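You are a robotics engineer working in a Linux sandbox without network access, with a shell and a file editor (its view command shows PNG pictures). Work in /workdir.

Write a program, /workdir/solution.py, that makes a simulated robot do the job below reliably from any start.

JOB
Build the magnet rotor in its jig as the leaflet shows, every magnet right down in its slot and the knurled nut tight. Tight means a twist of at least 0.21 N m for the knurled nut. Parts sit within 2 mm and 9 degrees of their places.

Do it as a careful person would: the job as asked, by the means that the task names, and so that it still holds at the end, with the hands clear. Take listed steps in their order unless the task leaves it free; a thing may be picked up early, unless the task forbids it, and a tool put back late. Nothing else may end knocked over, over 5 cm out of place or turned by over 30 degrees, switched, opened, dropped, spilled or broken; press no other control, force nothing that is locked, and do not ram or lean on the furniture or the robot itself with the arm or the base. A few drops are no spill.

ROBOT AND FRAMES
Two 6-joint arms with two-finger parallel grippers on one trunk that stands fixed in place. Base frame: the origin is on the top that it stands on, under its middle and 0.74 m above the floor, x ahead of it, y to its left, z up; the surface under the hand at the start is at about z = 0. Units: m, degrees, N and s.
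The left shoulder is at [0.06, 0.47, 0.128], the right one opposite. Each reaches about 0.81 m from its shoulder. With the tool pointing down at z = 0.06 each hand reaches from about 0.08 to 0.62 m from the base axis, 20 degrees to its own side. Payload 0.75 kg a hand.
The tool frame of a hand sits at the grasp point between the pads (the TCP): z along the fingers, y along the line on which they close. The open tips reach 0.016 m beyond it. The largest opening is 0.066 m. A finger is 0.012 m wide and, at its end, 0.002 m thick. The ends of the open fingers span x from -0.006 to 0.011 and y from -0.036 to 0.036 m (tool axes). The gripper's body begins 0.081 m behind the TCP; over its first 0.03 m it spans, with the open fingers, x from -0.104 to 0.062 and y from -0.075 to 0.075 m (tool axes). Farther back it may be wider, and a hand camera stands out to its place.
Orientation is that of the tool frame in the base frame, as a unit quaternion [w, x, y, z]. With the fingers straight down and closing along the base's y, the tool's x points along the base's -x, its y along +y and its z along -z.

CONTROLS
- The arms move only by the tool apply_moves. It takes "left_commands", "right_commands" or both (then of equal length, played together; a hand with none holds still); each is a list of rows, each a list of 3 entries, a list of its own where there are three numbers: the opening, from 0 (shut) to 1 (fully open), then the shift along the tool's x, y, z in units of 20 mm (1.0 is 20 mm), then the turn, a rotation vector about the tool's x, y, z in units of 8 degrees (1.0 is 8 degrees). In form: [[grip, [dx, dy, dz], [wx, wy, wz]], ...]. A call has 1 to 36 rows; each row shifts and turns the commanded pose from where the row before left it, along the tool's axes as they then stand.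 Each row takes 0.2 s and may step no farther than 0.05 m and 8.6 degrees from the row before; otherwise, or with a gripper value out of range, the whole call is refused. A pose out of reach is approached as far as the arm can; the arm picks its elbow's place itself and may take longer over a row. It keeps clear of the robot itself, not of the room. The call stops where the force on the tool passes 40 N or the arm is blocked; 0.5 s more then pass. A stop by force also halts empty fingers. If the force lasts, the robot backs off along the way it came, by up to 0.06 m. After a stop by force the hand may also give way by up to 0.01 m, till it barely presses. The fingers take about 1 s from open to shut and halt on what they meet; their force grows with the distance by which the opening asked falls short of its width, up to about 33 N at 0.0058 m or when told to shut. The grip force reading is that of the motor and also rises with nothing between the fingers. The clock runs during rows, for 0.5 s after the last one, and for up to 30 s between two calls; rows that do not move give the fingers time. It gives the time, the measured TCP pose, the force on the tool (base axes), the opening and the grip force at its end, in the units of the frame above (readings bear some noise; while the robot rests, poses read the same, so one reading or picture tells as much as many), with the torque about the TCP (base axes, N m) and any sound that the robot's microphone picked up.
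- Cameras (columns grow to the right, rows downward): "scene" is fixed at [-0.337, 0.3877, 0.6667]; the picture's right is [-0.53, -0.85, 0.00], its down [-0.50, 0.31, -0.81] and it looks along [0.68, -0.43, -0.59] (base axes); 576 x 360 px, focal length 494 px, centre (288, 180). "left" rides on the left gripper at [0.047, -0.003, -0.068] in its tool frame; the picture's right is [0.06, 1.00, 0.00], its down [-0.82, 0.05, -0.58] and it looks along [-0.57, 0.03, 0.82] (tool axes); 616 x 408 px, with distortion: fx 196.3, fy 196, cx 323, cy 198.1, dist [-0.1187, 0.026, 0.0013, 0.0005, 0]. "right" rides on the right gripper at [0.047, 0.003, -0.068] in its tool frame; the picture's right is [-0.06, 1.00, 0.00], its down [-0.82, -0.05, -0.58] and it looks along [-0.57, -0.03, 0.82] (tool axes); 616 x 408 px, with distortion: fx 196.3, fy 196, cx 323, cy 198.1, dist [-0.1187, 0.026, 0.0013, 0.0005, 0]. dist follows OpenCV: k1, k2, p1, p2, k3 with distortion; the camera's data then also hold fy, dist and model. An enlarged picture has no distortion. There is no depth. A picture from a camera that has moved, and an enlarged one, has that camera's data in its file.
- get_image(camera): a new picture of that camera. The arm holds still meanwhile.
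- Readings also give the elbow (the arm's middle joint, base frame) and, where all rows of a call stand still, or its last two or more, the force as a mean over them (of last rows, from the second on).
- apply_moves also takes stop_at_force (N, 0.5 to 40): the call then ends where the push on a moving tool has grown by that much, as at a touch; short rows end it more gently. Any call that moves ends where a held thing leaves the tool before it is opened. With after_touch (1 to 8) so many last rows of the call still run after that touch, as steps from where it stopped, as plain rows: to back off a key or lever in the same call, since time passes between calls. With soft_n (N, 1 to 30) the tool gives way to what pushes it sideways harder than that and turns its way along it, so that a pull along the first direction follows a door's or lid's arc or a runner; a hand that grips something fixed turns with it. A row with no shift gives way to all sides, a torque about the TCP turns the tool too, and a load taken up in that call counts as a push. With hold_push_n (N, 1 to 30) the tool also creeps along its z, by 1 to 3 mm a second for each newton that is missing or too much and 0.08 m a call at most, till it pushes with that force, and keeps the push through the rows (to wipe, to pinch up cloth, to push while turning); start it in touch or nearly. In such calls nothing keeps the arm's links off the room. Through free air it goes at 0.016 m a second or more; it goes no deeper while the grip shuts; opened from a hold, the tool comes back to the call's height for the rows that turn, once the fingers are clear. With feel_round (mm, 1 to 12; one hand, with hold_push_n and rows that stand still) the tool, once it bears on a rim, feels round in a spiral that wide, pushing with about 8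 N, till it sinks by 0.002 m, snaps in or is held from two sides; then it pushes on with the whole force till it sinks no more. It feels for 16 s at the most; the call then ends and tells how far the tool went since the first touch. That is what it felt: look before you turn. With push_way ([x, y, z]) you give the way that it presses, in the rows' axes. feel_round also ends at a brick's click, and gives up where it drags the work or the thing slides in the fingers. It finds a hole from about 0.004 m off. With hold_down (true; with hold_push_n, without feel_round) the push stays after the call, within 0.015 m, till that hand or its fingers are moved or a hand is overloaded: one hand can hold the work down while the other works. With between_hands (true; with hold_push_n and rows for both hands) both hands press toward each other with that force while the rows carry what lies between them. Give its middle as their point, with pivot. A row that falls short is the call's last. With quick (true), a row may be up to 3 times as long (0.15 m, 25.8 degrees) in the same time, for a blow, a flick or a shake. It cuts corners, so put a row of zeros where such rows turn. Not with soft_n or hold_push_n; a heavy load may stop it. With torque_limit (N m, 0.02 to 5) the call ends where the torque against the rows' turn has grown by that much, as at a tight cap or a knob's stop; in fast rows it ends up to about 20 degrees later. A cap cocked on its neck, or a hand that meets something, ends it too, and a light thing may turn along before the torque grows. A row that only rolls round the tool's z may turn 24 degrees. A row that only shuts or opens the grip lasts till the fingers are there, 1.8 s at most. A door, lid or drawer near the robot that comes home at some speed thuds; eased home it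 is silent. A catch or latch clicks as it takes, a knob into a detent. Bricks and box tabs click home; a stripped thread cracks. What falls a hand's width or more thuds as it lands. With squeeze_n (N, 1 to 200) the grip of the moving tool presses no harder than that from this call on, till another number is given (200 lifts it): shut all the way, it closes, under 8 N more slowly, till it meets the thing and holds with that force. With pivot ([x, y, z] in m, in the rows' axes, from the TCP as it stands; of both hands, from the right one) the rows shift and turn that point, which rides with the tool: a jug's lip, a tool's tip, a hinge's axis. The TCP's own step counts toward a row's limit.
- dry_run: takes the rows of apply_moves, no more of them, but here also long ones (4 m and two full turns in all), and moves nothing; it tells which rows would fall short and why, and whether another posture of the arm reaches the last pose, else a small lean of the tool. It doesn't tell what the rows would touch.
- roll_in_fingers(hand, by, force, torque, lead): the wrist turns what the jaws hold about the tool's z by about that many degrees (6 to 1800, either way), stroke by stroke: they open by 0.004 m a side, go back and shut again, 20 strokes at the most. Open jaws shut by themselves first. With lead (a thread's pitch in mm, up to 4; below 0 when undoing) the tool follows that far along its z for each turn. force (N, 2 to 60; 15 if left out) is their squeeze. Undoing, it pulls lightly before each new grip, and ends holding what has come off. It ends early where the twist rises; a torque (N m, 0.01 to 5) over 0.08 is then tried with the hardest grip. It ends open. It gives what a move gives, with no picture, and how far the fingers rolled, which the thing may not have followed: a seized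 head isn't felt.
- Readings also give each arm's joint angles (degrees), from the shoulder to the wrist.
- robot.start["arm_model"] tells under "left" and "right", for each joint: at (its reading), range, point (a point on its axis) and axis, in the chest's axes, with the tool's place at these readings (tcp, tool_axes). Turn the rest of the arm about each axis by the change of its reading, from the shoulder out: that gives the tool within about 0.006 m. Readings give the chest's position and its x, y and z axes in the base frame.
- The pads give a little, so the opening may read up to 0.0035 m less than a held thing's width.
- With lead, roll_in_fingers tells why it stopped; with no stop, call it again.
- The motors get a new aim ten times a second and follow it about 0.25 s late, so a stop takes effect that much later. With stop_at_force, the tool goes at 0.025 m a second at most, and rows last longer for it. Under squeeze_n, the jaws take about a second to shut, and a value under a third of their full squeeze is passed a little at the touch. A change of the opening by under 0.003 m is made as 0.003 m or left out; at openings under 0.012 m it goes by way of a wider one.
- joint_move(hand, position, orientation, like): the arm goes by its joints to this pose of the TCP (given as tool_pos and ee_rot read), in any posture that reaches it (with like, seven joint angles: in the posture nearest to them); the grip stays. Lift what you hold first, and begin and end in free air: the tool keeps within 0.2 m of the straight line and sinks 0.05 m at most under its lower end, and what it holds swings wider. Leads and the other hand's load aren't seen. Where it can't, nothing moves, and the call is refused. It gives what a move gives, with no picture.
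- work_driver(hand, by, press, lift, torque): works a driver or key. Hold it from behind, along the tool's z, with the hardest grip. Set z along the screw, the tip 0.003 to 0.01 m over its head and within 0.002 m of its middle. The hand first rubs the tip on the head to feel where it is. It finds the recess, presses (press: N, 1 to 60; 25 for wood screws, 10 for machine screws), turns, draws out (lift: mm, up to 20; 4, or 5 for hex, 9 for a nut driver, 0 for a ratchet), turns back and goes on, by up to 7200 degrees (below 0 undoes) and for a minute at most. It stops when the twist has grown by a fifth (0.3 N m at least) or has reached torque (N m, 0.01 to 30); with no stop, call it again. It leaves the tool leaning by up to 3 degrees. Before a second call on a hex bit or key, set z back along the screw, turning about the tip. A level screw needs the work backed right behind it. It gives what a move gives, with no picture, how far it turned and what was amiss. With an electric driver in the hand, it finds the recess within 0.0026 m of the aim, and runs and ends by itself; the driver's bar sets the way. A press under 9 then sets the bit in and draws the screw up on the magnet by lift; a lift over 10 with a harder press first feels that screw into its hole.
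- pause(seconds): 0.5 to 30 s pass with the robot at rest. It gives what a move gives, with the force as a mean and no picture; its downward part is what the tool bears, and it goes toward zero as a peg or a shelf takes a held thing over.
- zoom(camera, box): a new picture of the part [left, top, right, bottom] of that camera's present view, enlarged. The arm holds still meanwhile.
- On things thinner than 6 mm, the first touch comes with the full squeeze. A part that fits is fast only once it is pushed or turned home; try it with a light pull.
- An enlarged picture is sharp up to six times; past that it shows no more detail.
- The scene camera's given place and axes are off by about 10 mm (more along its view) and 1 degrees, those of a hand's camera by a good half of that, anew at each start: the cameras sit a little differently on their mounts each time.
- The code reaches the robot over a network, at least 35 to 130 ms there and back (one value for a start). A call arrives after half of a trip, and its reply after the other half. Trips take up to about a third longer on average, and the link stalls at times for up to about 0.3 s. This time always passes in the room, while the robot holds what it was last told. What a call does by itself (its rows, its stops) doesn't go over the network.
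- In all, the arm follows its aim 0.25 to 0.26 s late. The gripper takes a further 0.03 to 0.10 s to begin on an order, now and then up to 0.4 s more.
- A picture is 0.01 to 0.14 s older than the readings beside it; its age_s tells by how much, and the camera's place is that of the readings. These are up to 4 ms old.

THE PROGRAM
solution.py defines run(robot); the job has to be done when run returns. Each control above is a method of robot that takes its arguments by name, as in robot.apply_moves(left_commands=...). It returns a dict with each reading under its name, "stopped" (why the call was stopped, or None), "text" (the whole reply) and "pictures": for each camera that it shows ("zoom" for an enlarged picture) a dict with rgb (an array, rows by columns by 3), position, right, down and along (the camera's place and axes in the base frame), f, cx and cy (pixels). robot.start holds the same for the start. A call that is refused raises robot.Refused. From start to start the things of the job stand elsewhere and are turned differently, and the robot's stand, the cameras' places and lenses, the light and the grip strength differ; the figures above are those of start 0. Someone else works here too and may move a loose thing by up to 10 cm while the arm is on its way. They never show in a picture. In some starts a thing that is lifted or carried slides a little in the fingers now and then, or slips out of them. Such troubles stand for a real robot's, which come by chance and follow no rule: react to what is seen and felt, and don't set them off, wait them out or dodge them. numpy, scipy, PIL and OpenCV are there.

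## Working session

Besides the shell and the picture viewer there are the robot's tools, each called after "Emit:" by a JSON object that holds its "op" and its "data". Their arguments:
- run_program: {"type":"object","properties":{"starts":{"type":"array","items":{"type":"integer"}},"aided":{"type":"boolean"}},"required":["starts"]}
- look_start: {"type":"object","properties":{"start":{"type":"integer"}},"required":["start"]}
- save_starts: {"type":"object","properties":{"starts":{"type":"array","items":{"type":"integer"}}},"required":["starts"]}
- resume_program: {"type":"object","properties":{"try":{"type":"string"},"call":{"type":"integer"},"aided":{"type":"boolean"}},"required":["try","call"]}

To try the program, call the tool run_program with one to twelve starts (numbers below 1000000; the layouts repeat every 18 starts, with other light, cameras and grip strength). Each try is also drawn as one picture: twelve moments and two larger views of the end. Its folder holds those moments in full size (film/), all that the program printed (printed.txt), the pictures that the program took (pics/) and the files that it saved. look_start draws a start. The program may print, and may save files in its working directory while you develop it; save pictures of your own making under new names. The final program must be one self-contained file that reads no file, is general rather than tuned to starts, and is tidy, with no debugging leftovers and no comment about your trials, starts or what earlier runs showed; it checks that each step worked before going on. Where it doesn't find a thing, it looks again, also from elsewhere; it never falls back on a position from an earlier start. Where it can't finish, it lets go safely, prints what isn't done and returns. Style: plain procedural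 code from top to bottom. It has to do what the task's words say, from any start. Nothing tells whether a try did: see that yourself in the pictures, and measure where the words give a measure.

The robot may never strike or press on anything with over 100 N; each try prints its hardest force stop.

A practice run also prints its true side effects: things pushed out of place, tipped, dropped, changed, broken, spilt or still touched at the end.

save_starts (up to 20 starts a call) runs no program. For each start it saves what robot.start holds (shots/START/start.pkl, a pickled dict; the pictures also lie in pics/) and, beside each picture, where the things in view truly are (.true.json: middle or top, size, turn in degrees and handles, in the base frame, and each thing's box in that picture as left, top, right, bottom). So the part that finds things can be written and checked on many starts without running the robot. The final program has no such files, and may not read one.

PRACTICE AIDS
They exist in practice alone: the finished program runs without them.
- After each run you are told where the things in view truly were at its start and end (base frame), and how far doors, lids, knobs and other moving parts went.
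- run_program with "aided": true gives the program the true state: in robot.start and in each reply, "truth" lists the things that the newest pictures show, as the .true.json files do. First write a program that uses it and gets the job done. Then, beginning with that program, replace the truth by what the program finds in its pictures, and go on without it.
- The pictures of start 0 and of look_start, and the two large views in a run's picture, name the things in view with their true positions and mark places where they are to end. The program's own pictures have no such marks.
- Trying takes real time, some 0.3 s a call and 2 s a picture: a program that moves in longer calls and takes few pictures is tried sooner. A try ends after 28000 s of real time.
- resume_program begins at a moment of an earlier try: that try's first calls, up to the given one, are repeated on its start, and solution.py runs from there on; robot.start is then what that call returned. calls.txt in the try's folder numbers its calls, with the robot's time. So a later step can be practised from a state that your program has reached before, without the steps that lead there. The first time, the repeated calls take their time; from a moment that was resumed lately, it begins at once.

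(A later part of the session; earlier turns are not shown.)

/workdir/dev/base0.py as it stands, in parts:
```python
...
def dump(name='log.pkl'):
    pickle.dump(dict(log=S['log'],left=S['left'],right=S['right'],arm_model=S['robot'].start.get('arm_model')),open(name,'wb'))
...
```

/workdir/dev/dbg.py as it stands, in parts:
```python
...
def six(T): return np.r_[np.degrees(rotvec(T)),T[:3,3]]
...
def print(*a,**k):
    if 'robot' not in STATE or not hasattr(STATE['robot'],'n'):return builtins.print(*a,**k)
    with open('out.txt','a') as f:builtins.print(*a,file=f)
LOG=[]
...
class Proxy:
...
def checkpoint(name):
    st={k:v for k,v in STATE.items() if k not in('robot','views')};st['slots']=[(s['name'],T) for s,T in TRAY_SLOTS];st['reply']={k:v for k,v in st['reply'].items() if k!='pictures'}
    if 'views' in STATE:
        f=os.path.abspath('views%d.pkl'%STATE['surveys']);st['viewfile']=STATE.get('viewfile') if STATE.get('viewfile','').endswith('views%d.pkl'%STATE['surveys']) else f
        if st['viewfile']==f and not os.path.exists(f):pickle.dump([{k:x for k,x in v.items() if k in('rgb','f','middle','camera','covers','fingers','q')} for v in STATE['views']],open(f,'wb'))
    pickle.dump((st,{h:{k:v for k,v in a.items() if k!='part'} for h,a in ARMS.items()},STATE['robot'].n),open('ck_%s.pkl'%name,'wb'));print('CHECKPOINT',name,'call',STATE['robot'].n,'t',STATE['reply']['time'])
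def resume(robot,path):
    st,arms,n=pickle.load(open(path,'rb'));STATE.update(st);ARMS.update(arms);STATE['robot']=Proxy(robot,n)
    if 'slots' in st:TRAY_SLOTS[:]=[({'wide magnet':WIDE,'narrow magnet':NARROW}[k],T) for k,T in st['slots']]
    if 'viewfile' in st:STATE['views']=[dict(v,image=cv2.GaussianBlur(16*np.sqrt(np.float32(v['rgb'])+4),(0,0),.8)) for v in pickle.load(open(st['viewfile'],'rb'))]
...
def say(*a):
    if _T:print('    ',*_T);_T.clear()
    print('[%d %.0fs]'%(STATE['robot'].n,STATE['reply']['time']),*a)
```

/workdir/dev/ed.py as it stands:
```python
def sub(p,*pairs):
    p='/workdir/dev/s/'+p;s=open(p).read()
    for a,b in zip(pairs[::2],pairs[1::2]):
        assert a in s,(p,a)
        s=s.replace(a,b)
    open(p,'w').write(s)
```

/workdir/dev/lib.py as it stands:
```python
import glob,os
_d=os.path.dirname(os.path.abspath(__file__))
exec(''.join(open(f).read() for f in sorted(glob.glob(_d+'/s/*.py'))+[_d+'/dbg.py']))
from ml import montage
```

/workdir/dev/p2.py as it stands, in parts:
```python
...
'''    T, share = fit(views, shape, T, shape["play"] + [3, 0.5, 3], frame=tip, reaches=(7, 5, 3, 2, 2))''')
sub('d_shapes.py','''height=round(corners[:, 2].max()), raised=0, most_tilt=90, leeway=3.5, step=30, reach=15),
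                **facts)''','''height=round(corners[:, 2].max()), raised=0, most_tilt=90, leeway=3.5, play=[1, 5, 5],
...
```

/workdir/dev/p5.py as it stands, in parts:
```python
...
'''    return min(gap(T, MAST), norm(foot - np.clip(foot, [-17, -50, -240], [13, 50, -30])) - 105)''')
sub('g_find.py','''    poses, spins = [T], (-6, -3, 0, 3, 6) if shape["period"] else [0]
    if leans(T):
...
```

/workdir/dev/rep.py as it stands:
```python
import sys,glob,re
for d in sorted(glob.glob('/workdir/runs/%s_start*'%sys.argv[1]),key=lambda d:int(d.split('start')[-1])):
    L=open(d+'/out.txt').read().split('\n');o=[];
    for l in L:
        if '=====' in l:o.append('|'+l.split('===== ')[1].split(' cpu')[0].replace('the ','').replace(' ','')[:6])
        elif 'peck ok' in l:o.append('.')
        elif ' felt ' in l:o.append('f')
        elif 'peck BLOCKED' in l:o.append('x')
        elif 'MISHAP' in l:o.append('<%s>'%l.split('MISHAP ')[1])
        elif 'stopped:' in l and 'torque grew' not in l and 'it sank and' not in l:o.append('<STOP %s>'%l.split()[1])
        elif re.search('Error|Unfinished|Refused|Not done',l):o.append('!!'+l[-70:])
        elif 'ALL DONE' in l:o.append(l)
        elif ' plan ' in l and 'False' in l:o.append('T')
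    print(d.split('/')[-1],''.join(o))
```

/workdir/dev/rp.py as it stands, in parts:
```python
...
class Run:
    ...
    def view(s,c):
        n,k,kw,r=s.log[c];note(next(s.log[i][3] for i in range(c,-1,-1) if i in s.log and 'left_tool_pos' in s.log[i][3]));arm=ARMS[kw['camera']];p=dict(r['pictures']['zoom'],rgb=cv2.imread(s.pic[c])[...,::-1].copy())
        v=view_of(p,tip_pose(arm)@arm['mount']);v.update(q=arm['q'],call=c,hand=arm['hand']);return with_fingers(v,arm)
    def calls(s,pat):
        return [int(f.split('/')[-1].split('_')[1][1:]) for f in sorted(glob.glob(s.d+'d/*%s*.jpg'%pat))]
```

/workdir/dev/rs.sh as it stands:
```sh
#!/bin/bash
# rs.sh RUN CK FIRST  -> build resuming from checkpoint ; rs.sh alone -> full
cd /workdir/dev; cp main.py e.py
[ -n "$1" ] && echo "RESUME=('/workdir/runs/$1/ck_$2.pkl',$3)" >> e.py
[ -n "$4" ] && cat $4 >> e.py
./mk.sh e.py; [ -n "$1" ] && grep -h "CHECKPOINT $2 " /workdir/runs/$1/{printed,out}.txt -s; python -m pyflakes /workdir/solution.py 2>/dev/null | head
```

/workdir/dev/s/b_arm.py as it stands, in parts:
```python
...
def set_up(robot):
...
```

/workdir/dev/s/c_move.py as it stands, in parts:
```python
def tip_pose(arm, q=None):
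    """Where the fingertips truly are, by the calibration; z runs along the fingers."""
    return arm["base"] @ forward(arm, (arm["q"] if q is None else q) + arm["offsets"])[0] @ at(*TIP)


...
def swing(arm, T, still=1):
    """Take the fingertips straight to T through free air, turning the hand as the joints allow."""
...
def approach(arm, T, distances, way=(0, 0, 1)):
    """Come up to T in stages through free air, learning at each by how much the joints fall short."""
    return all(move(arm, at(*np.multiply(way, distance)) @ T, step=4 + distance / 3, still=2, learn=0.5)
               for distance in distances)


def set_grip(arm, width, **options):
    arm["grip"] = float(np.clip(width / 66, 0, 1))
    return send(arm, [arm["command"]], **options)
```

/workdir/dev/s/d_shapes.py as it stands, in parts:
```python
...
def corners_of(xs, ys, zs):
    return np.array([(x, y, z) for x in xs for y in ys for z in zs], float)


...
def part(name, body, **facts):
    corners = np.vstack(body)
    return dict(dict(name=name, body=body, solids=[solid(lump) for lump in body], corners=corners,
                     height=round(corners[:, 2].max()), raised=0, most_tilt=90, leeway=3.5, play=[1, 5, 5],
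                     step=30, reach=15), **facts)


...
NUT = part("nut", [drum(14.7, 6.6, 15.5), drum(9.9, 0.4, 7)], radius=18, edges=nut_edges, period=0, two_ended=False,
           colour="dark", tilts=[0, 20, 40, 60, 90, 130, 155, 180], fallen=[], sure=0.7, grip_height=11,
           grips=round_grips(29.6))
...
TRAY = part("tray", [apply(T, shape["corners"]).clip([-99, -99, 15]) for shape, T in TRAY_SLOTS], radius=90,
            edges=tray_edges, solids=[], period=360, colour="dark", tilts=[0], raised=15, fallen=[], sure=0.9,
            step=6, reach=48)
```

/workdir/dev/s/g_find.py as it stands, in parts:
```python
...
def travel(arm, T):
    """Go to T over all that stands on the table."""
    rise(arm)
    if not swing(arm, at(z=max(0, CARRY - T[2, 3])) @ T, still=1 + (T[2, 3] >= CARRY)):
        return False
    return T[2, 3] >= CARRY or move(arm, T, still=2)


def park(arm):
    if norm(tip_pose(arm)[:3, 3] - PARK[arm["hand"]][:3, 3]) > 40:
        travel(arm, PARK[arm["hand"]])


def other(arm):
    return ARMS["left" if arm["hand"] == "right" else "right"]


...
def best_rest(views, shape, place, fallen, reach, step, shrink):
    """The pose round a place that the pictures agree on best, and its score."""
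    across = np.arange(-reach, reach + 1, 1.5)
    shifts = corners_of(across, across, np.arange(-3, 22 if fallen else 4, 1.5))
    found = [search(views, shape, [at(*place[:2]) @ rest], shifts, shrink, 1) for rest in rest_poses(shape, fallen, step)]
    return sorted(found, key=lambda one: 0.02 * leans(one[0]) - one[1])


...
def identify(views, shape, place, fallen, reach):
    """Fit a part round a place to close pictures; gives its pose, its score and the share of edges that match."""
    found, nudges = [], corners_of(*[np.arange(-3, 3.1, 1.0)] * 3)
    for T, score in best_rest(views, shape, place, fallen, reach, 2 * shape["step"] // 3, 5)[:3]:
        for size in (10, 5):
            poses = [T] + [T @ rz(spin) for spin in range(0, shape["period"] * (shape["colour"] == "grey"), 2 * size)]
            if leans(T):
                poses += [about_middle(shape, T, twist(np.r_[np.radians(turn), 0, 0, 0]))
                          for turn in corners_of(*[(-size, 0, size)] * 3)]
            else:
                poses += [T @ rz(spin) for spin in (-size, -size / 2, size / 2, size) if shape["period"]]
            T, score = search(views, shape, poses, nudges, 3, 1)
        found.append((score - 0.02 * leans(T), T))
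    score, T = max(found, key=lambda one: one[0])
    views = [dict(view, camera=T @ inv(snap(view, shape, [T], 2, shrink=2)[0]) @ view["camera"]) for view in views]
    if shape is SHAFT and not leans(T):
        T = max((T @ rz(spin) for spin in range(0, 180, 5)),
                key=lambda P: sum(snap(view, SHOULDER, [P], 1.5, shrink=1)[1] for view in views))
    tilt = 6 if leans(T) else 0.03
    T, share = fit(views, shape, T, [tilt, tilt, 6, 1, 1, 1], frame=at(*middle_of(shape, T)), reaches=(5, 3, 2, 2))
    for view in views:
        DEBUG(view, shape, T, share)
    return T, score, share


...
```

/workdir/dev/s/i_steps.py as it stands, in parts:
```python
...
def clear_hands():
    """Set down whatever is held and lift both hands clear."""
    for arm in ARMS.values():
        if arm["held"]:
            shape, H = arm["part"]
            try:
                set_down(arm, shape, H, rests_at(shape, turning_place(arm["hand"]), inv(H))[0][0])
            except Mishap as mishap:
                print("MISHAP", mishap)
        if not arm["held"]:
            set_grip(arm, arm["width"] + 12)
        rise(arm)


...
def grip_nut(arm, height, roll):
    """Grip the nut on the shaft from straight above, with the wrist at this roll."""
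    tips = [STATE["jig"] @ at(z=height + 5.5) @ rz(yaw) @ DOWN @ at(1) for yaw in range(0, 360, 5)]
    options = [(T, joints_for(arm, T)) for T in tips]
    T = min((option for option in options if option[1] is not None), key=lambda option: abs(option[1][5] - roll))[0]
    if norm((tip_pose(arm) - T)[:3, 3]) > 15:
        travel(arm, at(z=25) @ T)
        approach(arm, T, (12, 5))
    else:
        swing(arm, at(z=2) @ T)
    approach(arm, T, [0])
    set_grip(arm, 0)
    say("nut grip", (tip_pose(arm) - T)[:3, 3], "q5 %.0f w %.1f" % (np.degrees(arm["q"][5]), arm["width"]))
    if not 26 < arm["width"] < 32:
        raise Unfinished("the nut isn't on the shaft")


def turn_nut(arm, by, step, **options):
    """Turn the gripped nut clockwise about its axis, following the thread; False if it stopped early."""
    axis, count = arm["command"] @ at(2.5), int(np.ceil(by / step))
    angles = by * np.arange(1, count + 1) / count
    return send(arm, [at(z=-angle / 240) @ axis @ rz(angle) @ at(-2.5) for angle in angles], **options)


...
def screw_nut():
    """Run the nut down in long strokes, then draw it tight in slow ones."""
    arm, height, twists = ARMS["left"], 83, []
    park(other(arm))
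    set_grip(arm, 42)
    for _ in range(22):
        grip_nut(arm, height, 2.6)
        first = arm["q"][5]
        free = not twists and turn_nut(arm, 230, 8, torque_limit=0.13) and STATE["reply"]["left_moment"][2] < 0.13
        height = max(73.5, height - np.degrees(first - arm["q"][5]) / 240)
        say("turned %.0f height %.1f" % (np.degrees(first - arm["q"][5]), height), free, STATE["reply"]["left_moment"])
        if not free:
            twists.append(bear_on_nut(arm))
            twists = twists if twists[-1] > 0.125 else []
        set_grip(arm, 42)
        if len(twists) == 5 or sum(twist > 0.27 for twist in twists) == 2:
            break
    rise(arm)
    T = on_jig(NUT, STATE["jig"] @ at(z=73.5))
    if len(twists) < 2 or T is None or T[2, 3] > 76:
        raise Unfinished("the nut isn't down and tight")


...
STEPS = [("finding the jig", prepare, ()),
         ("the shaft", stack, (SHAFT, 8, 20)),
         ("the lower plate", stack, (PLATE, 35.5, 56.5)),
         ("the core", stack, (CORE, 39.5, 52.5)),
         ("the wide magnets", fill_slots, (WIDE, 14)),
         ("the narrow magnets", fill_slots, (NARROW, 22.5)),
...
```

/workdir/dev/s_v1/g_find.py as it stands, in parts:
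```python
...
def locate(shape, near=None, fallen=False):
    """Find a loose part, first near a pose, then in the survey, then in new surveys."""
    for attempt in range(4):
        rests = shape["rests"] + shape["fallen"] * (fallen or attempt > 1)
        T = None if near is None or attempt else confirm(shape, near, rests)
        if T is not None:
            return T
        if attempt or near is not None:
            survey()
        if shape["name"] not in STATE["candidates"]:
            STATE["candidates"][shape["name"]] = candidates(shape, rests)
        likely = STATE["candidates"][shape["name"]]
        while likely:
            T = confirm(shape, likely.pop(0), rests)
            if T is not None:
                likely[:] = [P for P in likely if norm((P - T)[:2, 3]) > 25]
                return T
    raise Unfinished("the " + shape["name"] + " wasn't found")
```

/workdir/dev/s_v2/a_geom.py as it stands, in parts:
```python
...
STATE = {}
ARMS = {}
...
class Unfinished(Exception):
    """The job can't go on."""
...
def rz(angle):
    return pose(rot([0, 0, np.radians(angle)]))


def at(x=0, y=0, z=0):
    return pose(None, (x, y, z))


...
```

View /workdir/start0/pics/000_scene.png

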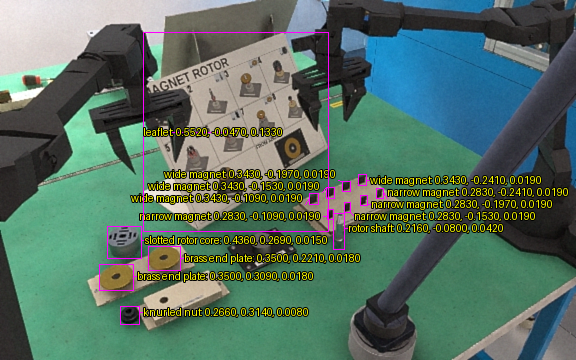

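```bash
cd /workdir/dev; cat rp.py; cat t37.py; grep -n -i "tray" ../runs/051_start*/out.txt; ls ../runs/051_start217/d | grep -i tray; cat ed.py
```

```text
from lib import *
import json
class Run:
    def __init__(s,name,ck='s0'):
        s.d=d='/workdir/runs/%s/'%name;st,arms,n=pickle.load(open(d+'ck_%s.pkl'%ck,'rb'));STATE.clear();STATE.update(st);STATE.setdefault('waiting',[]);ARMS.update(arms)
        s.log={e[0]:e for e in pickle.load(open(d+'log.pkl','rb'))}
        Z=[n for n,e in s.log.items() if e[1]=='zoom'];P=sorted(glob.glob(d+'pics/*_zoom.png'),key=lambda f:int(f.split('/')[-1].split('_')[0]))
        s.pic=dict(zip(Z[::-1],P[::-1]));s.nz=(len(Z),len(P))
    def view(s,c):
        n,k,kw,r=s.log[c];note(next(s.log[i][3] for i in range(c,-1,-1) if i in s.log and 'left_tool_pos' in s.log[i][3]));arm=ARMS[kw['camera']];p=dict(r['pictures']['zoom'],rgb=cv2.imread(s.pic[c])[...,::-1].copy())
        v=view_of(p,tip_pose(arm)@arm['mount']);v.update(q=arm['q'],call=c,hand=arm['hand']);return with_fingers(v,arm)
    def calls(s,pat):
        return [int(f.split('/')[-1].split('_')[1][1:]) for f in sorted(glob.glob(s.d+'d/*%s*.jpg'%pat))]
from rp import *
ims=[]
for s in (0,1,3,4,5,6,9,12,15):
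    st=pickle.load(open('/workdir/shots/%d/start.pkl'%s,'rb'));p=st['pictures']['scene'];v=view_of(p,picture_pose(p));im=np.array(p['rgb'])
    for k,col in ((0,(255,0,0)),(.25,(255,255,0)),(.5,(0,255,255))):
        for u in pixels_of(v,np.array([(-k*z,0,z) for z in range(0,400,25)])):cv2.circle(im,(int(u[0]),int(u[1])),2,col,-1)
    ims.append(im)
montage(ims,['']*9,'/workdir/m1.png',3,1)
../runs/051_start217/out.txt:45:[240 433s] candidates tray 0.56(264,-129,15 t0) 0.44(205,-129,15 t0) 0.42(204,-173,18 t0) 0.42(263,-172,17 t0) 0.41(265,-216,15 t0)
../runs/051_start217/out.txt:46:[246 482s] confirm tray [264.92 -129.49  14.70] tilt 0 score 0.83 share 0.70
../runs/051_start217/out.txt:47:[250 492s] confirm tray [203.34 -129.94  15.89] tilt 0 score 0.36 share 0.43
../runs/051_start217/out.txt:48:[287 553s] candidates tray 0.83(266,-172,15 t0) 0.65(264,-128,14 t0) 0.51(265,-172,14 t0) 0.48(266,-263,14 t0) 0.31(525,-128,20 t0)
../runs/051_start217/out.txt:49:[292 598s] confirm tray [265.29 -172.96  16.08] tilt 0 score 1.15 share 0.97
../runs/051_start219/out.txt:43:[227 414s] candidates tray 0.84(301,-125,15 t0) 0.48(360,-126,17 t0) 0.41(300,-214,15 t0) 0.34(360,-125,14 t0) 0.31(296,-83,20 t0)
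../runs/051_start219/out.txt:44:[232 458s] confirm tray [299.50 -126.04  15.45] tilt 0 score 1.18 share 0.97
../runs/051_start220/out.txt:47:[247 443s] candidates tray 0.76(212,-131,15 t0) 0.72(211,-176,15 t0) 0.59(213,-221,17 t0) 0.42(212,-263,14 t0) 0.36(150,-131,14 t0)
../runs/051_start220/out.txt:48:[253 490s] confirm tray [213.16 -131.73  15.14] tilt 0 score 0.86 share 0.76
../runs/051_start220/out.txt:49:[257 503s] confirm tray [211.95 -175.82  16.54] tilt 0 score 1.14 share 1.00
../runs/051_start222/out.txt:43:[225 406s] candidates tray 0.74(319,-171,15 t0) 0.54(320,-128,14 t0) 0.30(379,-218,18 t0) 0.30(317,-216,17 t0) 0.28(320,-129,15 t0)
../runs/051_start222/out.txt:44:[230 447s] confirm tray [319.30 -172.01  13.83] tilt 0 score 1.12 share 0.84
066_c246_tray.jpg
067_c246_tray.jpg
068_c250_tray.jpg
069_c250_tray.jpg
087_c292_tray.jpg
088_c292_tray.jpg
def sub(p,*pairs):
    p='/workdir/dev/s/'+p;s=open(p).read()
    for a,b in zip(pairs[::2],pairs[1::2]):
        assert a in s,(p,a)
        s=s.replace(a,b)
    open(p,'w').write(s)
```

```bash
cd /workdir/dev; cat > p6.py <<'EOF'
from ed import sub
sub('g_find.py','''    found, nudges = [], corners_of(*[np.arange(-3, 3.1, 1.0)] * 3)
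    for T, score in best_rest(views, shape, place, fallen, reach, 2 * shape["step"] // 3, 5)[:3]:
''','''    found, nudges = [], corners_of(*[np.arange(-3, 3.1, 1.0)] * 3)
    starts = [T for T, _ in best_rest(views, shape, place, fallen, reach, 2 * shape["step"] // 3, 5)[:3]]
    for T in starts + [starts[0] @ slip for slip in shape["look-alikes"]]:
'''.replace('shape["look-alikes"]','shape["slips"]'))
sub('d_shapes.py','step=30, reach=15), **facts)','step=30, reach=15, slips=[]), **facts)',
 '''fallen=[], sure=0.9,
            step=6, reach=48)''','''fallen=[], sure=0.97,
            step=6, reach=48, slips=[at(x) @ rz(yaw) for x in (-44, 0, 44) for yaw in (0, 180)])''')
EOF
python p6.py; cat lib.py | head -30; cat > t38.py <<'EOF'
from rp import *
import time
for name,ck,pl in (('051_start217','s3',[(264,-129,15),(205,-129,15),(266,-172,15)]),('051_start220','s3',[(212,-131,15),(211,-176,15)]),('051_start219','s3',[(301,-125,15)]),('051_start222','s3',[(319,-171,15)])):
    R=Run(name,ck);cs=sorted(set(R.calls('tray')))
    for c,p in zip(cs,pl):
        Z=[n for n in R.pic if n<=c];Z.sort();views=[R.view(n) for n in Z[-2:]]
        t=time.process_time();T,s,sh=identify(views,TRAY,np.array(p,float),False,51)
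        print(name,c,six(T),'%.2f %.2f'%(s,sh),'%.1fs'%(time.process_time()-t))
EOF
./rs.sh; python t38.py
```

```text
import glob,os
_d=os.path.dirname(os.path.abspath(__file__))
exec(''.join(open(f).read() for f in sorted(glob.glob(_d+'/s/*.py'))+[_d+'/dbg.py']))
from ml import montage
051_start217 246 [ -0.00  -0.00 -89.15 264.62 -174.03   1.36] 0.92 0.98 2.4s
051_start217 250 [ -0.00  -0.00  90.85 203.66 -174.15  -0.88] 0.49 0.57 2.5s
051_start217 292 [ -0.00  -0.01 -89.27 265.07 -175.15  -1.62] 1.13 0.80 2.4s
051_start220 253 [  0.00  -0.00 -90.26 212.48 -175.11   0.30] 1.00 1.00 2.5s
051_start220 257 [  0.01  -0.00 -90.24 213.00 -175.98  -1.47] 1.15 1.00 2.5s
051_start219 232 [ -0.00  -0.01 -89.15 300.82 -127.14  -0.34] 1.16 0.85 2.4s
051_start222 230 [ -0.00   0.00 -89.84 318.14 -172.08   0.88] 1.10 0.91 2.5s
```

```bash
cd /workdir/dev; grep -h "nut grip\|turned\|twists\|on jig nut" ../runs/051_start222/out.txt ../runs/051_start219/out.txt | cut -c1-150; grep -n "=====" ../runs/051_start222/out.txt; tail -30 ../runs/051_start220/out.txt | cut -c1-220
```

```text
[617 1024s] on jig nut score 1.13 share 0.78 [ -0.05   0.30   0.00  -0.03   0.04  -0.34]
[624 1036s] nut grip [  0.06   0.45  -1.67] q5 149 w 28.6
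[625 1046s] turned 229 height 82.0 True [0.04, 0.11, 0.1]
[630 1058s] nut grip [  0.35  -0.02   1.79] q5 149 w 28.6
[631 1066s] turned 229 height 81.1 True [-0.04, -0.07, 0.04]
[636 1078s] nut grip [ -0.30  -0.15   1.05] q5 149 w 28.6
[637 1088s] turned 229 height 80.1 True [0.21, 0.17, 0.1]
[642 1100s] nut grip [ -0.21   0.80  -1.70] q5 149 w 28.5
[643 1108s] turned 229 height 79.2 True [-0.05, -0.1, 0.07]
[648 1121s] nut grip [ -0.04   0.85   0.96] q5 149 w 28.6
[649 1127s] turned 229 height 78.2 True [-0.17, -0.08, 0.07]
[654 1140s] nut grip [ -0.37  -1.13  -0.07] q5 149 w 28.6
[655 1148s] turned 229 height 77.3 True [0.08, 0.0, 0.04]
[660 1160s] nut grip [ -0.12  -1.12  -0.02] q5 149 w 28.6
[661 1167s] turned 229 height 76.3 True [0.05, 0.11, 0.1]
[666 1179s] nut grip [  0.13   0.28  -0.70] q5 149 w 28.8
[667 1188s] turned 229 height 75.4 True [-0.11, 0.05, 0.09]
[672 1200s] nut grip [  0.61  -0.37   0.85] q5 149 w 28.6
[673 1210s] turned 229 height 74.4 True [-0.12, 0.07, 0.11]
[678 1222s] nut grip [  0.12  -0.32   0.72] q5 149 w 28.6
[679 1227s] turned 115 height 73.9 False [0.31, 0.12, -0.03]
[685 1240s] twists [0.11, 0.17, 0.23, 0.15, 0.26, 0.26] 28.5
[689 1250s] nut grip [  0.03  -0.55  -0.09] q5 149 w 28.6
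[689 1250s] turned 0 height 73.9 False [0.1, 0.0, -0.01]
[693 1259s] twists [0.09, 0.22, 0.1, 0.13] 27.7
[697 1265s] nut grip [  0.32  -0.63   0.31] q5 149 w 28.8
[698 1267s] turned 29 height 73.8 False [0.29, 0.14, -0.08]
[704 1281s] twists [0.11, 0.2, 0.17, 0.18, 0.2, 0.16] 28.8
[708 1288s] nut grip [ -0.08  -1.30   1.37] q5 149 w 28.8
[708 1288s] turned 0 height 73.8 False [-0.11, -0.13, 0.04]
[713 1299s] twists [0.14, 0.17, 0.2, 0.17, 0.08] 24.5
[717 1305s] nut grip [ -0.25   1.03   0.79] q5 149 w 28.8
[717 1305s] turned 0 height 73.8 False [-0.08, 0.1, 0.02]
[723 1318s] twists [0.14, 0.15, 0.14, 0.2, 0.21, 0.12] 28.8
[727 1325s] nut grip [ -0.06   0.50  -1.30] q5 149 w 28.6
[727 1325s] turned 0 height 73.8 False [-0.07, -0.06, -0.01]
[733 1338s] twists [0.12, 0.15, 0.2, 0.18, 0.17, 0.17] 28.5
[737 1345s] nut grip [ -0.34   0.17  -1.49] q5 149 w 28.6
[737 1345s] turned 0 height 73.8 False [0.24, 0.2, -0.01]
[743 1358s] twists [0.14, 0.24, 0.22, 0.18, 0.19, 0.14] 28.8
[750 1370s] on jig nut score 0.94 share 0.80 [ -0.18   2.51  -0.00  -0.57  -0.10  -0.84]
[612 1017s] on jig nut score 1.00 share 0.50 [ -1.23  -1.84  -0.00   0.84  -0.04  -0.47]
[620 1036s] nut grip [ -0.15   1.79  -2.35] q5 149 w 28.4
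[621 1047s] turned 229 height 82.0 True [-0.09, -0.09, 0.07]
[626 1059s] nut grip [ -0.40  -0.67  -0.95] q5 148 w 28.7
[627 1066s] turned 229 height 81.1 True [-0.07, -0.05, 0.05]
[632 1079s] nut grip [ -0.70   0.01   0.21] q5 148 w 28.4
[633 1088s] turned 229 height 80.1 True [-0.05, 0.0, 0.06]
[638 1100s] nut grip [ -0.71   0.99  -1.69] q5 148 w 28.4
[639 1109s] turned 229 height 79.2 True [-0.06, -0.17, 0.07]
[644 1122s] nut grip [ -0.71  -0.77  -0.38] q5 149 w 28.7
[645 1130s] turned 229 height 78.2 True [0.28, 0.27, 0.07]
[650 1143s] nut grip [ -0.45  -0.82   0.32] q5 148 w 28.4
[651 1153s] turned 229 height 77.3 True [0.18, 0.09, 0.04]
[656 1165s] nut grip [ -0.67  -0.36   0.40] q5 148 w 28.7
[657 1174s] turned 229 height 76.3 True [0.07, 0.0, 0.01]
[662 1186s] nut grip [ -0.63   0.10  -1.14] q5 149 w 28.4
[663 1195s] turned 229 height 75.4 True [-0.14, -0.16, 0.01]
[668 1207s] nut grip [ -0.38   0.20   0.30] q5 148 w 28.4
[669 1214s] turned 229 height 74.4 True [0.26, 0.06, 0.04]
[674 1227s] nut grip [ -0.85   0.08  -0.00] q5 149 w 28.7
[675 1230s] turned 104 height 74.0 False [-0.05, -0.14, -0.03]
[681 1243s] twists [0.21, 0.29, 0.31, 0.18, 0.24, 0.24] 28.7
[685 1253s] nut grip [ -0.67  -0.39  -2.88] q5 148 w 28.4
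[685 1253s] turned 0 height 74.0 False [-0.17, -0.13, -0.03]
[691 1266s] twists [0.25, 0.21, 0.23, 0.31, 0.21, 0.24] 28.400000000000002
[695 1273s] nut grip [  0.04  -1.64   0.17] q5 149 w 28.4
[695 1273s] turned 0 height 74.0 False [0.05, 0.04, 0.05]
[701 1286s] twists [0.23, 0.2, 0.31, 0.33, 0.19, 0.32] 28.1
[705 1293s] nut grip [ -0.72  -0.47  -4.16] q5 149 w 28.4
[705 1293s] turned 0 height 74.0 False [-0.25, -0.06, 0.0]
[711 1306s] twists [0.28, 0.25, 0.27, 0.26, 0.24, 0.24] 28.1
[715 1313s] nut grip [ -0.81   0.02  -4.04] q5 149 w 28.4
[715 1313s] turned 0 height 74.0 False [0.24, 0.24, 0.01]
[721 1326s] twists [0.29, 0.29, 0.28, 0.27, 0.29, 0.2] 27.0
[728 1337s] on jig nut score 0.85 share 0.56 [ -1.73   2.31   0.01  -0.30  -0.41   0.03]
1:[0 0s] ===== finding the jig cpu 0
5:[100 169s] ===== the shaft cpu 10
18:[140 253s] ===== the lower plate cpu 21
30:[182 329s] ===== the core cpu 27
42:[225 406s] ===== the wide magnets cpu 35
83:[372 630s] ===== the narrow magnets cpu 74
126:[515 819s] ===== the upper plate cpu 81
138:[551 883s] ===== the nut cpu 85
157:[617 1024s] ===== tightening the nut cpu 114
[729 1329s] nut grip [  0.17   0.46  -1.51] q5 148 w 28.7
[730 1337s] turned 229 height 78.9 True [0.01, -0.06, 0.07]
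[735 1352s] nut grip [ -2.64  -4.12   2.59] q5 150 w 28.6
[736 1360s] turned 229 height 78.0 True [0.5, 0.21, 0.05]
  [call 740 apply_moves stopped: stopped in row 9 (left hand): the force on the tool passed its limit at 40 N (the readings are from after the stop); the commanded pose is now the measured one]
[741 1373s] nut grip [  5.74   9.87   6.98] q5 147 w 26.9
  [call 742 apply_moves stopped: stopped in row 5 (left hand): the held thing left the tool; the commanded pose is now the measured one]
[742 1375s] turned 33 height 77.9 False [-0.02, -0.09, -0.03]
[743 1377s] twists [-0.01] 0.0
[752 1390s] nut grip [  2.55   1.77  -0.69] q5 148 w 28.7
[753 1399s] turned 229 height 76.9 True [0.04, 0.09, 0.06]
[758 1411s] nut grip [  2.64   3.67  -2.52] q5 148 w 28.7
[759 1421s] turned 229 height 75.9 True [0.06, 0.21, 0.06]
[764 1434s] nut grip [  0.66   1.03  -0.84] q5 148 w 28.6
[765 1442s] turned 229 height 75.0 True [-0.07, -0.06, -0.01]
[770 1456s] nut grip [ -0.72  -7.69   5.76] q5 150 w 28.6
[771 1465s] turned 229 height 74.0 True [0.35, -0.02, 0.0]
  [call 775 apply_moves stopped: stopped in row 6 (left hand): the force on the tool passed its limit at 42 N (the readings are from after the stop); the commanded pose is now the measured one]
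[776 1479s] nut grip [ 25.28  15.02   0.34] q5 147 w 0.0
Traceback (most recent call last):
  File "solution.py", line 1723, in run
    step(*arguments);checkpoint('s%d'%i)
    ~~~~^^^^^^^^^^^^
  File "solution.py", line 1618, in screw_nut
    grip_nut(arm, height, 2.6)
    ~~~~~~~~^^^^^^^^^^^^^^^^^^
  File "solution.py", line 1592, in grip_nut
    raise Unfinished("the nut isn't on the shaft")
<run_path>.Unfinished: the nut isn't on the shaft
```

```bash
cd /workdir/dev; cat > p7.py <<'EOF'
from ed import sub
s=open('s/i_steps.py').read()
a=s.index('    if norm((tip_pose(arm) - T)[:3, 3]) > 15:\n        travel(arm, at(z=25) @ T)')
b=s.index('def turn_nut')
s=s[:a]+'''    for attempt in range(4):
        if attempt or norm((tip_pose(arm) - T)[:3, 3]) > 15:
            travel(arm, at(z=25) @ T)
            approach(arm, T, (12, 5))
        else:
            swing(arm, at(z=2) @ T)
        approach(arm, T, [0])
        miss = (tip_pose(arm) - T)[:3, 3]
        if norm(miss[:2]) < 3.5 and abs(miss[2]) < 4:
            set_grip(arm, 0)
            say("nut grip", miss, (tip_pose(arm) - T)[:3, 3], "q5 %.0f w %.1f" % (np.degrees(arm["q"][5]), arm["width"]))
            if 26 < arm["width"] < 32:
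                return
            set_grip(arm, 42)
        say("nut grip MISSED", miss)
    raise Unfinished("the fingers didn't get round the nut")


'''+s[b:]
s=s.replace('''    park(other(arm))
    set_grip(arm, 42)
    for _ in range(22):''','''    del STATE["built"][-len(NUT["solids"]):]
    park(other(arm))
    set_grip(arm, 42)
    for _ in range(22):''')
s=s.replace('''    if len(twists) < 2 or T is None or T[2, 3] > 76:''','''    if len(twists) < 2 or T is None or abs(T[2, 3] - 73.5) > 2.5:''')
s=s.replace('''print("MISHAP", mishap)
            clear_hands()''','''print("Trying again:", mishap)
            clear_hands()''').replace('print("MISHAP", mishap)','print("While setting down:", mishap)')
s+='''

def withdraw():
    """Leave nothing in the hands and take them well clear of the work."""
    try:
        clear_hands()
        for arm in ARMS.values():
            park(arm)
    except (Mishap, Unfinished, STATE["robot"].Refused) as trouble:
        print("The hands may not be clear:", trouble)


def run(robot):
    set_up(robot)
    for count, (_, step, arguments) in enumerate(STEPS):
        STATE["failed grips"] = []
        try:
            step(*arguments)
        except (Mishap, Unfinished, robot.Refused) as trouble:
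            withdraw()
            return print(f"Stopped: {trouble}. Not done: {', '.join(name for name, _, _ in STEPS[count:])}.")
    withdraw()
    print("The rotor is built and the nut is tight.")
'''
open('s/i_steps.py','w').write(s)
EOF
python p7.py; sed -i "s/elif 'MISHAP' in l:o.append('<%s>'%l.split('MISHAP ')\[1\])/elif re.search('Trying again|While setting|may not be',l):o.append('<%s>'%l.split(': ')[1])\n        elif 'MISSED' in l:o.append('m')/" rep.py
cat > main.py <<'EOF'
import traceback
RESUME=None
def run(robot):
    t0=time.process_time()
    if RESUME: resume(robot,RESUME[0]);first=RESUME[1]
    else: set_up(Proxy(robot));first=0
    try:
        for i,(name,step,arguments) in list(enumerate(STEPS))[first:]:
            say('=====',name,'cpu %.0f'%(time.process_time()-t0));STATE["failed grips"]=[]
            step(*arguments);checkpoint('s%d'%i)
        withdraw()
        say('ALL DONE')
    except SystemExit:pass
    except Exception:
        print(traceback.format_exc());withdraw()
    pickle.dump(LOG,open('log.pkl','wb'))
    builtins.print(*open('out.txt').read().strip().split('\n')[-2:],sep='\n')
EOF
./rs.sh
```

```text
(no output)
```

```bash
cd /workdir/dev; python - <<'EOF'
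from ed import sub
sub('i_steps.py','if norm(miss[:2]) < 3.5 and abs(miss[2]) < 4:','if norm(miss) < 4 + attempt:')
EOF
./rs.sh
```

```text
(no output)
```

Emit:
{"op": "run_program", "data": {"starts": [220,234,236,239,241,242]}}

```text
start 220: the program ran to its end; ended at 1515 s after 790 calls; force stops 0; side effects: none; picture: runs/052_start220/film.png
truly, at the start (base frame, m): rotor shaft middle [0.331, 0.246, 0.042], turned 83.0 degrees; brass end plate middle [0.25, 0.309, 0.018], turned -90.0 degrees; brass end plate middle [0.25, 0.221, 0.018], turned -90.0 degrees; slotted rotor core middle [0.042, 0.286, 0.015], turned 149.0 degrees; wide magnet middle [0.243, -0.109, 0.019], turned -90.0 degrees; wide magnet middle [0.243, -0.153, 0.019], turned -90.0 degrees; wide magnet middle [0.243, -0.197, 0.019], turned -90.0 degrees; wide magnet middle [0.243, -0.241, 0.019], turned -90.0 degrees; narrow magnet middle [0.183, -0.109, 0.019], turned -90.0 degrees; narrow magnet middle [0.183, -0.153, 0.019], turned -90.0 degrees; narrow magnet middle [0.183, -0.197, 0.019], turned -90.0 degrees; narrow magnet middle [0.183, -0.241, 0.019], turned -90.0 degrees; knurled nut middle [0.137, 0.079, 0.012], turned -42.0 degrees; leaflet middle [0.515, 0.069, 0.133], turned -93.0 degrees
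truly, at the end (base frame, m): rotor shaft middle [0.185, 0.05, 0.05], turned -92.0 degrees; brass end plate middle [0.185, 0.05, 0.038], turned 85.0 degrees; brass end plate middle [0.185, 0.05, 0.072], turned 176.0 degrees; slotted rotor core middle [0.185, 0.05, 0.055], turned -95.0 degrees; wide magnet middle [0.184, 0.036, 0.055], turned -5.0 degrees; wide magnet middle [0.199, 0.049, 0.055], turned -95.0 degrees; wide magnet middle [0.186, 0.064, 0.055], turned -5.0 degrees; wide magnet middle [0.171, 0.051, 0.055], turned -95.0 degrees; narrow magnet middle [0.183, 0.028, 0.055], turned 175.0 degrees; narrow magnet middle [0.207, 0.048, 0.055], turned 85.0 degrees; narrow magnet middle [0.187, 0.072, 0.055], turned 174.0 degrees; narrow magnet middle [0.162, 0.052, 0.055], turned -95.0 degrees; knurled nut middle [0.185, 0.05, 0.082], turned 35.0 degrees
CHECKPOINT s8 call 787 t 1505.9
[790 1515s] ALL DONE

start 234: the program ran to its end; ended at 1366 s after 724 calls; force stops 0; side effects: none; picture: runs/052_start234/film.png
truly, at the start (base frame, m): rotor shaft middle [0.216, -0.08, 0.042], turned -101.0 degrees; brass end plate middle [0.35, 0.309, 0.018], turned -90.0 degrees; brass end plate middle [0.35, 0.221, 0.018], turned -90.0 degrees; slotted rotor core middle [0.436, 0.269, 0.015], turned -115.0 degrees; wide magnet middle [0.343, -0.109, 0.019], turned -90.0 degrees; wide magnet middle [0.343, -0.153, 0.019], turned -90.0 degrees; wide magnet middle [0.343, -0.197, 0.019], turned -90.0 degrees; wide magnet middle [0.343, -0.241, 0.019], turned -90.0 degrees; narrow magnet middle [0.283, -0.109, 0.019], turned -90.0 degrees; narrow magnet middle [0.283, -0.153, 0.019], turned -90.0 degrees; narrow magnet middle [0.283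, -0.197, 0.019], turned -90.0 degrees; narrow magnet middle [0.283, -0.241, 0.019], turned -90.0 degrees; knurled nut middle [0.266, 0.314, 0.008], turned 48.0 degrees; leaflet middle [0.552, -0.047, 0.133], turned -74.0 degrees
truly, at the end (base frame, m): rotor shaft middle [0.285, 0.05, 0.05], turned -91.0 degrees; brass end plate middle [0.285, 0.05, 0.038], turned -92.0 degrees; brass end plate middle [0.285, 0.05, 0.072], turned -77.0 degrees; slotted rotor core middle [0.285, 0.05, 0.055], turned -93.0 degrees; wide magnet middle [0.284, 0.036, 0.055], turned -3.0 degrees; wide magnet middle [0.299, 0.049, 0.055], turned -92.0 degrees; wide magnet middle [0.285, 0.064, 0.055], turned -2.0 degrees; wide magnet middle [0.271, 0.051, 0.055], turned -92.0 degrees; narrow magnet middle [0.284, 0.027, 0.055], turned 177.0 degrees; narrow magnet middle [0.308, 0.049, 0.055], turned -92.0 degrees; narrow magnet middle [0.286, 0.073, 0.055], turned -1.0 degrees; narrow magnet middle [0.263, 0.051, 0.055], turned 88.0 degrees; knurled nut middle [0.285, 0.05, 0.082], turned 28.0 degrees
CHECKPOINT s8 call 721 t 1359.6
[724 1366s] ALL DONE

start 236: the program ran to its end; ended at 1402 s after 711 calls; force stops 0; side effects: none; picture: runs/052_start236/film.png
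truly, at the start (base frame, m): rotor shaft middle [0.226, 0.438, 0.042], turned -162.0 degrees; brass end plate middle [0.3, 0.359, 0.018], turned -90.0 degrees; brass end plate middle [0.3, 0.271, 0.018], turned -90.0 degrees; slotted rotor core middle [0.406, 0.368, 0.015], turned 47.0 degrees; wide magnet middle [0.293, -0.059, 0.019], turned -90.0 degrees; wide magnet middle [0.293, -0.103, 0.019], turned -90.0 degrees; wide magnet middle [0.293, -0.147, 0.019], turned -90.0 degrees; wide magnet middle [0.293, -0.191, 0.019], turned -90.0 degrees; narrow magnet middle [0.233, -0.059, 0.019], turned -90.0 degrees; narrow magnet middle [0.233, -0.103, 0.019], turned -90.0 degrees; narrow magnet middle [0.233, -0.147, 0.019], turned -90.0 degrees; narrow magnet middle [0.233, -0.191, 0.019], turned -90.0 degrees; knurled nut middle [0.244, 0.183, 0.008], turned -175.0 degrees; leaflet middle [0.526, 0.037, 0.133], turned -84.0 degrees
truly, at the end (base frame, m): rotor shaft middle [0.235, 0.1, 0.05], turned 88.0 degrees; brass end plate middle [0.235, 0.1, 0.038], turned -79.0 degrees; brass end plate middle [0.235, 0.1, 0.072], turned -82.0 degrees; slotted rotor core middle [0.235, 0.1, 0.055], turned -95.0 degrees; wide magnet middle [0.234, 0.086, 0.055], turned -5.0 degrees; wide magnet middle [0.249, 0.099, 0.055], turned -95.0 degrees; wide magnet middle [0.236, 0.114, 0.055], turned -5.0 degrees; wide magnet middle [0.221, 0.101, 0.055], turned -95.0 degrees; narrow magnet middle [0.233, 0.077, 0.055], turned -5.0 degrees; narrow magnet middle [0.257, 0.098, 0.055], turned -96.0 degrees; narrow magnet middle [0.237, 0.122, 0.055], turned -5.0 degrees; narrow magnet middle [0.213, 0.102, 0.055], turned -95.0 degrees; knurled nut middle [0.235, 0.1, 0.082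], turned -38.0 degrees
CHECKPOINT s8 call 708 t 1396.0
[711 1402s] ALL DONE

start 239: the program ran to its end; ended at 1324 s after 681 calls; force stops 0; side effects: none; picture: runs/052_start239/film.png
truly, at the start (base frame, m): rotor shaft middle [0.321, 0.47, 0.042], turned 71.0 degrees; brass end plate middle [0.35, 0.309, 0.018], turned -90.0 degrees; brass end plate middle [0.35, 0.221, 0.018], turned -90.0 degrees; slotted rotor core middle [0.058, 0.252, 0.015], turned 37.0 degrees; wide magnet middle [0.343, -0.109, 0.019], turned -90.0 degrees; wide magnet middle [0.343, -0.153, 0.019], turned -90.0 degrees; wide magnet middle [0.343, -0.197, 0.019], turned -90.0 degrees; wide magnet middle [0.343, -0.241, 0.019], turned -90.0 degrees; narrow magnet middle [0.283, -0.109, 0.019], turned -90.0 degrees; narrow magnet middle [0.283, -0.153, 0.019], turned -90.0 degrees; narrow magnet middle [0.283, -0.197, 0.019], turned -90.0 degrees; narrow magnet middle [0.283, -0.241, 0.019], turned -90.0 degrees; knurled nut middle [0.17, 0.118, 0.008], turned -36.0 degrees; leaflet middle [0.555, 0.022, 0.133], turned -91.0 degrees
truly, at the end (base frame, m): rotor shaft middle [0.285, 0.05, 0.05], turned -92.0 degrees; brass end plate middle [0.285, 0.05, 0.038], turned -95.0 degrees; brass end plate middle [0.35, 0.221, 0.018], turned -90.0 degrees; slotted rotor core middle [0.285, 0.05, 0.055], turned 85.0 degrees; wide magnet middle [0.284, 0.036, 0.055], turned -5.0 degrees; wide magnet middle [0.299, 0.049, 0.055], turned -95.0 degrees; wide magnet middle [0.286, 0.064, 0.055], turned -5.0 degrees; wide magnet middle [0.271, 0.051, 0.055], turned -95.0 degrees; narrow magnet middle [0.283, 0.028, 0.055], turned -5.0 degrees; narrow magnet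 middle [0.307, 0.048, 0.055], turned -95.0 degrees; narrow magnet middle [0.287, 0.073, 0.055], turned -5.0 degrees; narrow magnet middle [0.263, 0.052, 0.055], turned -95.0 degrees; knurled nut middle [0.285, 0.05, 0.082], turned -149.0 degrees
CHECKPOINT s8 call 678 t 1317.3
[681 1324s] ALL DONE

start 241: the program ran to its end; ended at 1365 s after 706 calls; force stops 0; side effects: none; picture: runs/052_start241/film.png
truly, at the start (base frame, m): rotor shaft middle [0.33, 0.121, 0.042], turned 23.0 degrees; brass end plate middle [0.3, 0.309, 0.018], turned -90.0 degrees; brass end plate middle [0.3, 0.221, 0.018], turned -90.0 degrees; slotted rotor core middle [0.356, 0.425, 0.015], turned 98.0 degrees; wide magnet middle [0.293, -0.109, 0.019], turned -90.0 degrees; wide magnet middle [0.293, -0.153, 0.019], turned -90.0 degrees; wide magnet middle [0.293, -0.197, 0.019], turned -90.0 degrees; wide magnet middle [0.293, -0.241, 0.019], turned -90.0 degrees; narrow magnet middle [0.233, -0.109, 0.019], turned -90.0 degrees; narrow magnet middle [0.233, -0.153, 0.019], turned -90.0 degrees; narrow magnet middle [0.233, -0.197, 0.019], turned -90.0 degrees; narrow magnet middle [0.233, -0.241, 0.019], turned -90.0 degrees; knurled nut middle [0.257, 0.206, 0.011], turned 89.0 degrees; leaflet middle [0.497, 0.045, 0.133], turned -87.0 degrees
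truly, at the end (base frame, m): rotor shaft middle [0.235, 0.05, 0.05], turned -92.0 degrees; brass end plate middle [0.235, 0.05, 0.072], turned 175.0 degrees; brass end plate middle [0.235, 0.05, 0.038], turned 100.0 degrees; slotted rotor core middle [0.235, 0.05, 0.055], turned 84.0 degrees; knurled nut middle [0.235, 0.05, 0.082], turned -174.0 degrees
CHECKPOINT s8 call 703 t 1358.9
[706 1365s] ALL DONE

start 242: the program ran to its end; ended at 1500 s after 759 calls; force stops 0; side effects: none; picture: runs/052_start242/film.png
truly, at the start (base frame, m): rotor shaft middle [0.365, -0.015, 0.042], turned -88.0 degrees; brass end plate middle [0.35, 0.309, 0.018], turned -90.0 degrees; brass end plate middle [0.35, 0.221, 0.018], turned -90.0 degrees; slotted rotor core middle [0.168, 0.063, 0.015], turned 110.0 degrees; wide magnet middle [0.343, -0.109, 0.019], turned -90.0 degrees; wide magnet middle [0.343, -0.153, 0.019], turned -90.0 degrees; wide magnet middle [0.343, -0.197, 0.019], turned -90.0 degrees; wide magnet middle [0.343, -0.241, 0.019], turned -90.0 degrees; narrow magnet middle [0.283, -0.109, 0.019], turned -90.0 degrees; narrow magnet middle [0.283, -0.153, 0.019], turned -90.0 degrees; narrow magnet middle [0.283, -0.197, 0.019], turned -90.0 degrees; narrow magnet middle [0.283, -0.241, 0.019], turned -90.0 degrees; knurled nut middle [0.267, 0.338, 0.008], turned 112.0 degrees; leaflet middle [0.606, -0.039, 0.133], turned -85.0 degrees
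truly, at the end (base frame, m): rotor shaft middle [0.285, 0.05, 0.05], turned -92.0 degrees; brass end plate middle [0.285, 0.05, 0.072], turned -76.0 degrees; brass end plate middle [0.285, 0.05, 0.038], turned -95.0 degrees; slotted rotor core middle [0.285, 0.05, 0.055], turned -96.0 degrees; wide magnet middle [0.283, 0.036, 0.055], turned -6.0 degrees; wide magnet middle [0.299, 0.049, 0.055], turned 84.0 degrees; wide magnet middle [0.286, 0.064, 0.055], turned -6.0 degrees; wide magnet middle [0.271, 0.051, 0.055], turned -96.0 degrees; narrow magnet middle [0.283, 0.027, 0.055], turned 175.0 degrees; narrow magnet middle [0.307, 0.048, 0.055], turned -96.0 degrees; narrow magnet middle [0.287, 0.072, 0.055], turned -7.0 degrees; narrow magnet middle [0.263, 0.052, 0.055], turned -98.0 degrees; knurled nut middle [0.285, 0.05, 0.082], turned -78.0 degrees
CHECKPOINT s8 call 756 t 1494.0
[759 1500s] ALL DONE
```

```bash
cd /workdir/dev; python rep.py 052; sed -n '/===== the upper plate/,/===== tightening/p' ../runs/052_start239/out.txt | cut -c1-220; tail -5 ../runs/052_start239/out.txt | cut -c1-200
```

```text
052_start220 |findin|shaft.|lowerp.|core<the core isn't where it was>.|widema..fx..|narrow...fx.|upperp.|nut.|tighte[790 1515s] ALL DONE
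052_start234 |findin|shaft.|lowerp.|core.|widema..f..|narrowf....|upperp.|nutTT.|tighte[724 1366s] ALL DONE
052_start236 |findin|shaft.|lowerp.|core.|widema.f..f.|narrowffx...f.|upperp.|nut.|tighte[711 1402s] ALL DONE
052_start239 |findin|shaft.|lowerp.|core.|widemaff..f.f.|narrowff..f..|upperp<the fingers didn't get round the plate>|nut.|tightem[681 1324s] ALL DONE
052_start241 |findin|shaft.|lowerp.|core<the core isn't where it was>.|widemaf.f...|narrow....|upperp.|nut.|tighte[706 1365s] ALL DONE
052_start242 |findin|shaft.|lowerp.|core.|widema..f.f.|narrow.f...|upperp.|nutTT<the hand didn't get to the nut>T<the hand didn't get to the nut>T.|tighte[759 1500s] ALL DONE
[514 904s] ===== the upper plate cpu 95
[514 904s] candidates plate 1.21(353,304,18 t0) 1.19(353,305,16 t0) 1.14(352,215,16 t0) 1.09(353,215,16 t0) 1.05(352,219,21 t0)
[520 921s] confirm plate [352.18 215.94  18.25] tilt 0 score 1.22 share 0.85
[520 921s] plan plate left True cost 1.0 w 58.0 [ -0.01  -0.00 -90.00 352.18 215.94  15.00] [ -0.00  -0.00 -75.57 285.95  47.01  68.50]
Trying again: the fingers didn't get round the plate
     z -1.0
[540 954s] on jig plate score 0.64 share 0.54 [  0.27   3.33   0.00  -0.03  -0.11  -1.37]
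CHECKPOINT s6 call 540 t 953.7
[540 954s] ===== the nut cpu 99
[540 954s] candidates nut 1.00(172,116,6 t0) 0.56(516,-87,16 t60) 0.53(493,-63,16 t60) 0.50(345,-243,16 t60) 0.48(345,-202,11 t60)
[544 985s] confirm nut [171.61 116.27   7.42] tilt 2 score 1.10 share 0.66
[544 985s] plan nut left True cost 0.0 w 29.6 [ -1.05   2.05  50.40 171.61 116.27   7.98] [ -0.00  -0.00 -60.57 285.95  47.01  91.00]
[559 1014s] shut [  0.50   0.37   0.35] w 28.6
     0.89/0.84
[564 1024s] in hand nut 0.64 [ -0.30  -1.64  -1.11  -0.09  -0.03  -0.46]
     aim -1.2,2.2 aim -0.4,1.7 aim -0.5,1.0 aim 0.0,0.5 7:0.0,0.6,-1.4 2:-0.5,0.4,-1.3 -1:-0.1,0.3,0.8
[579 1042s] peck ok
     z 0.0
[586 1055s] on jig nut score 1.01 share 0.87 [ -0.21   0.36   0.00  -0.48  -0.20   0.01]
CHECKPOINT s7 call 586 t 1054.6
[586 1055s] ===== tightening the nut cpu 129
[672 1306s] twists [0.33, 0.36, 0.22, 0.32, 0.46, 0.34] 28.6
     z 0.0
[678 1317s] on jig nut score 0.91 share 0.76 [ -0.21   0.17  -0.00  -0.23  -0.03  -0.11]
CHECKPOINT s8 call 678 t 1317.3
[681 1324s] ALL DONE
```

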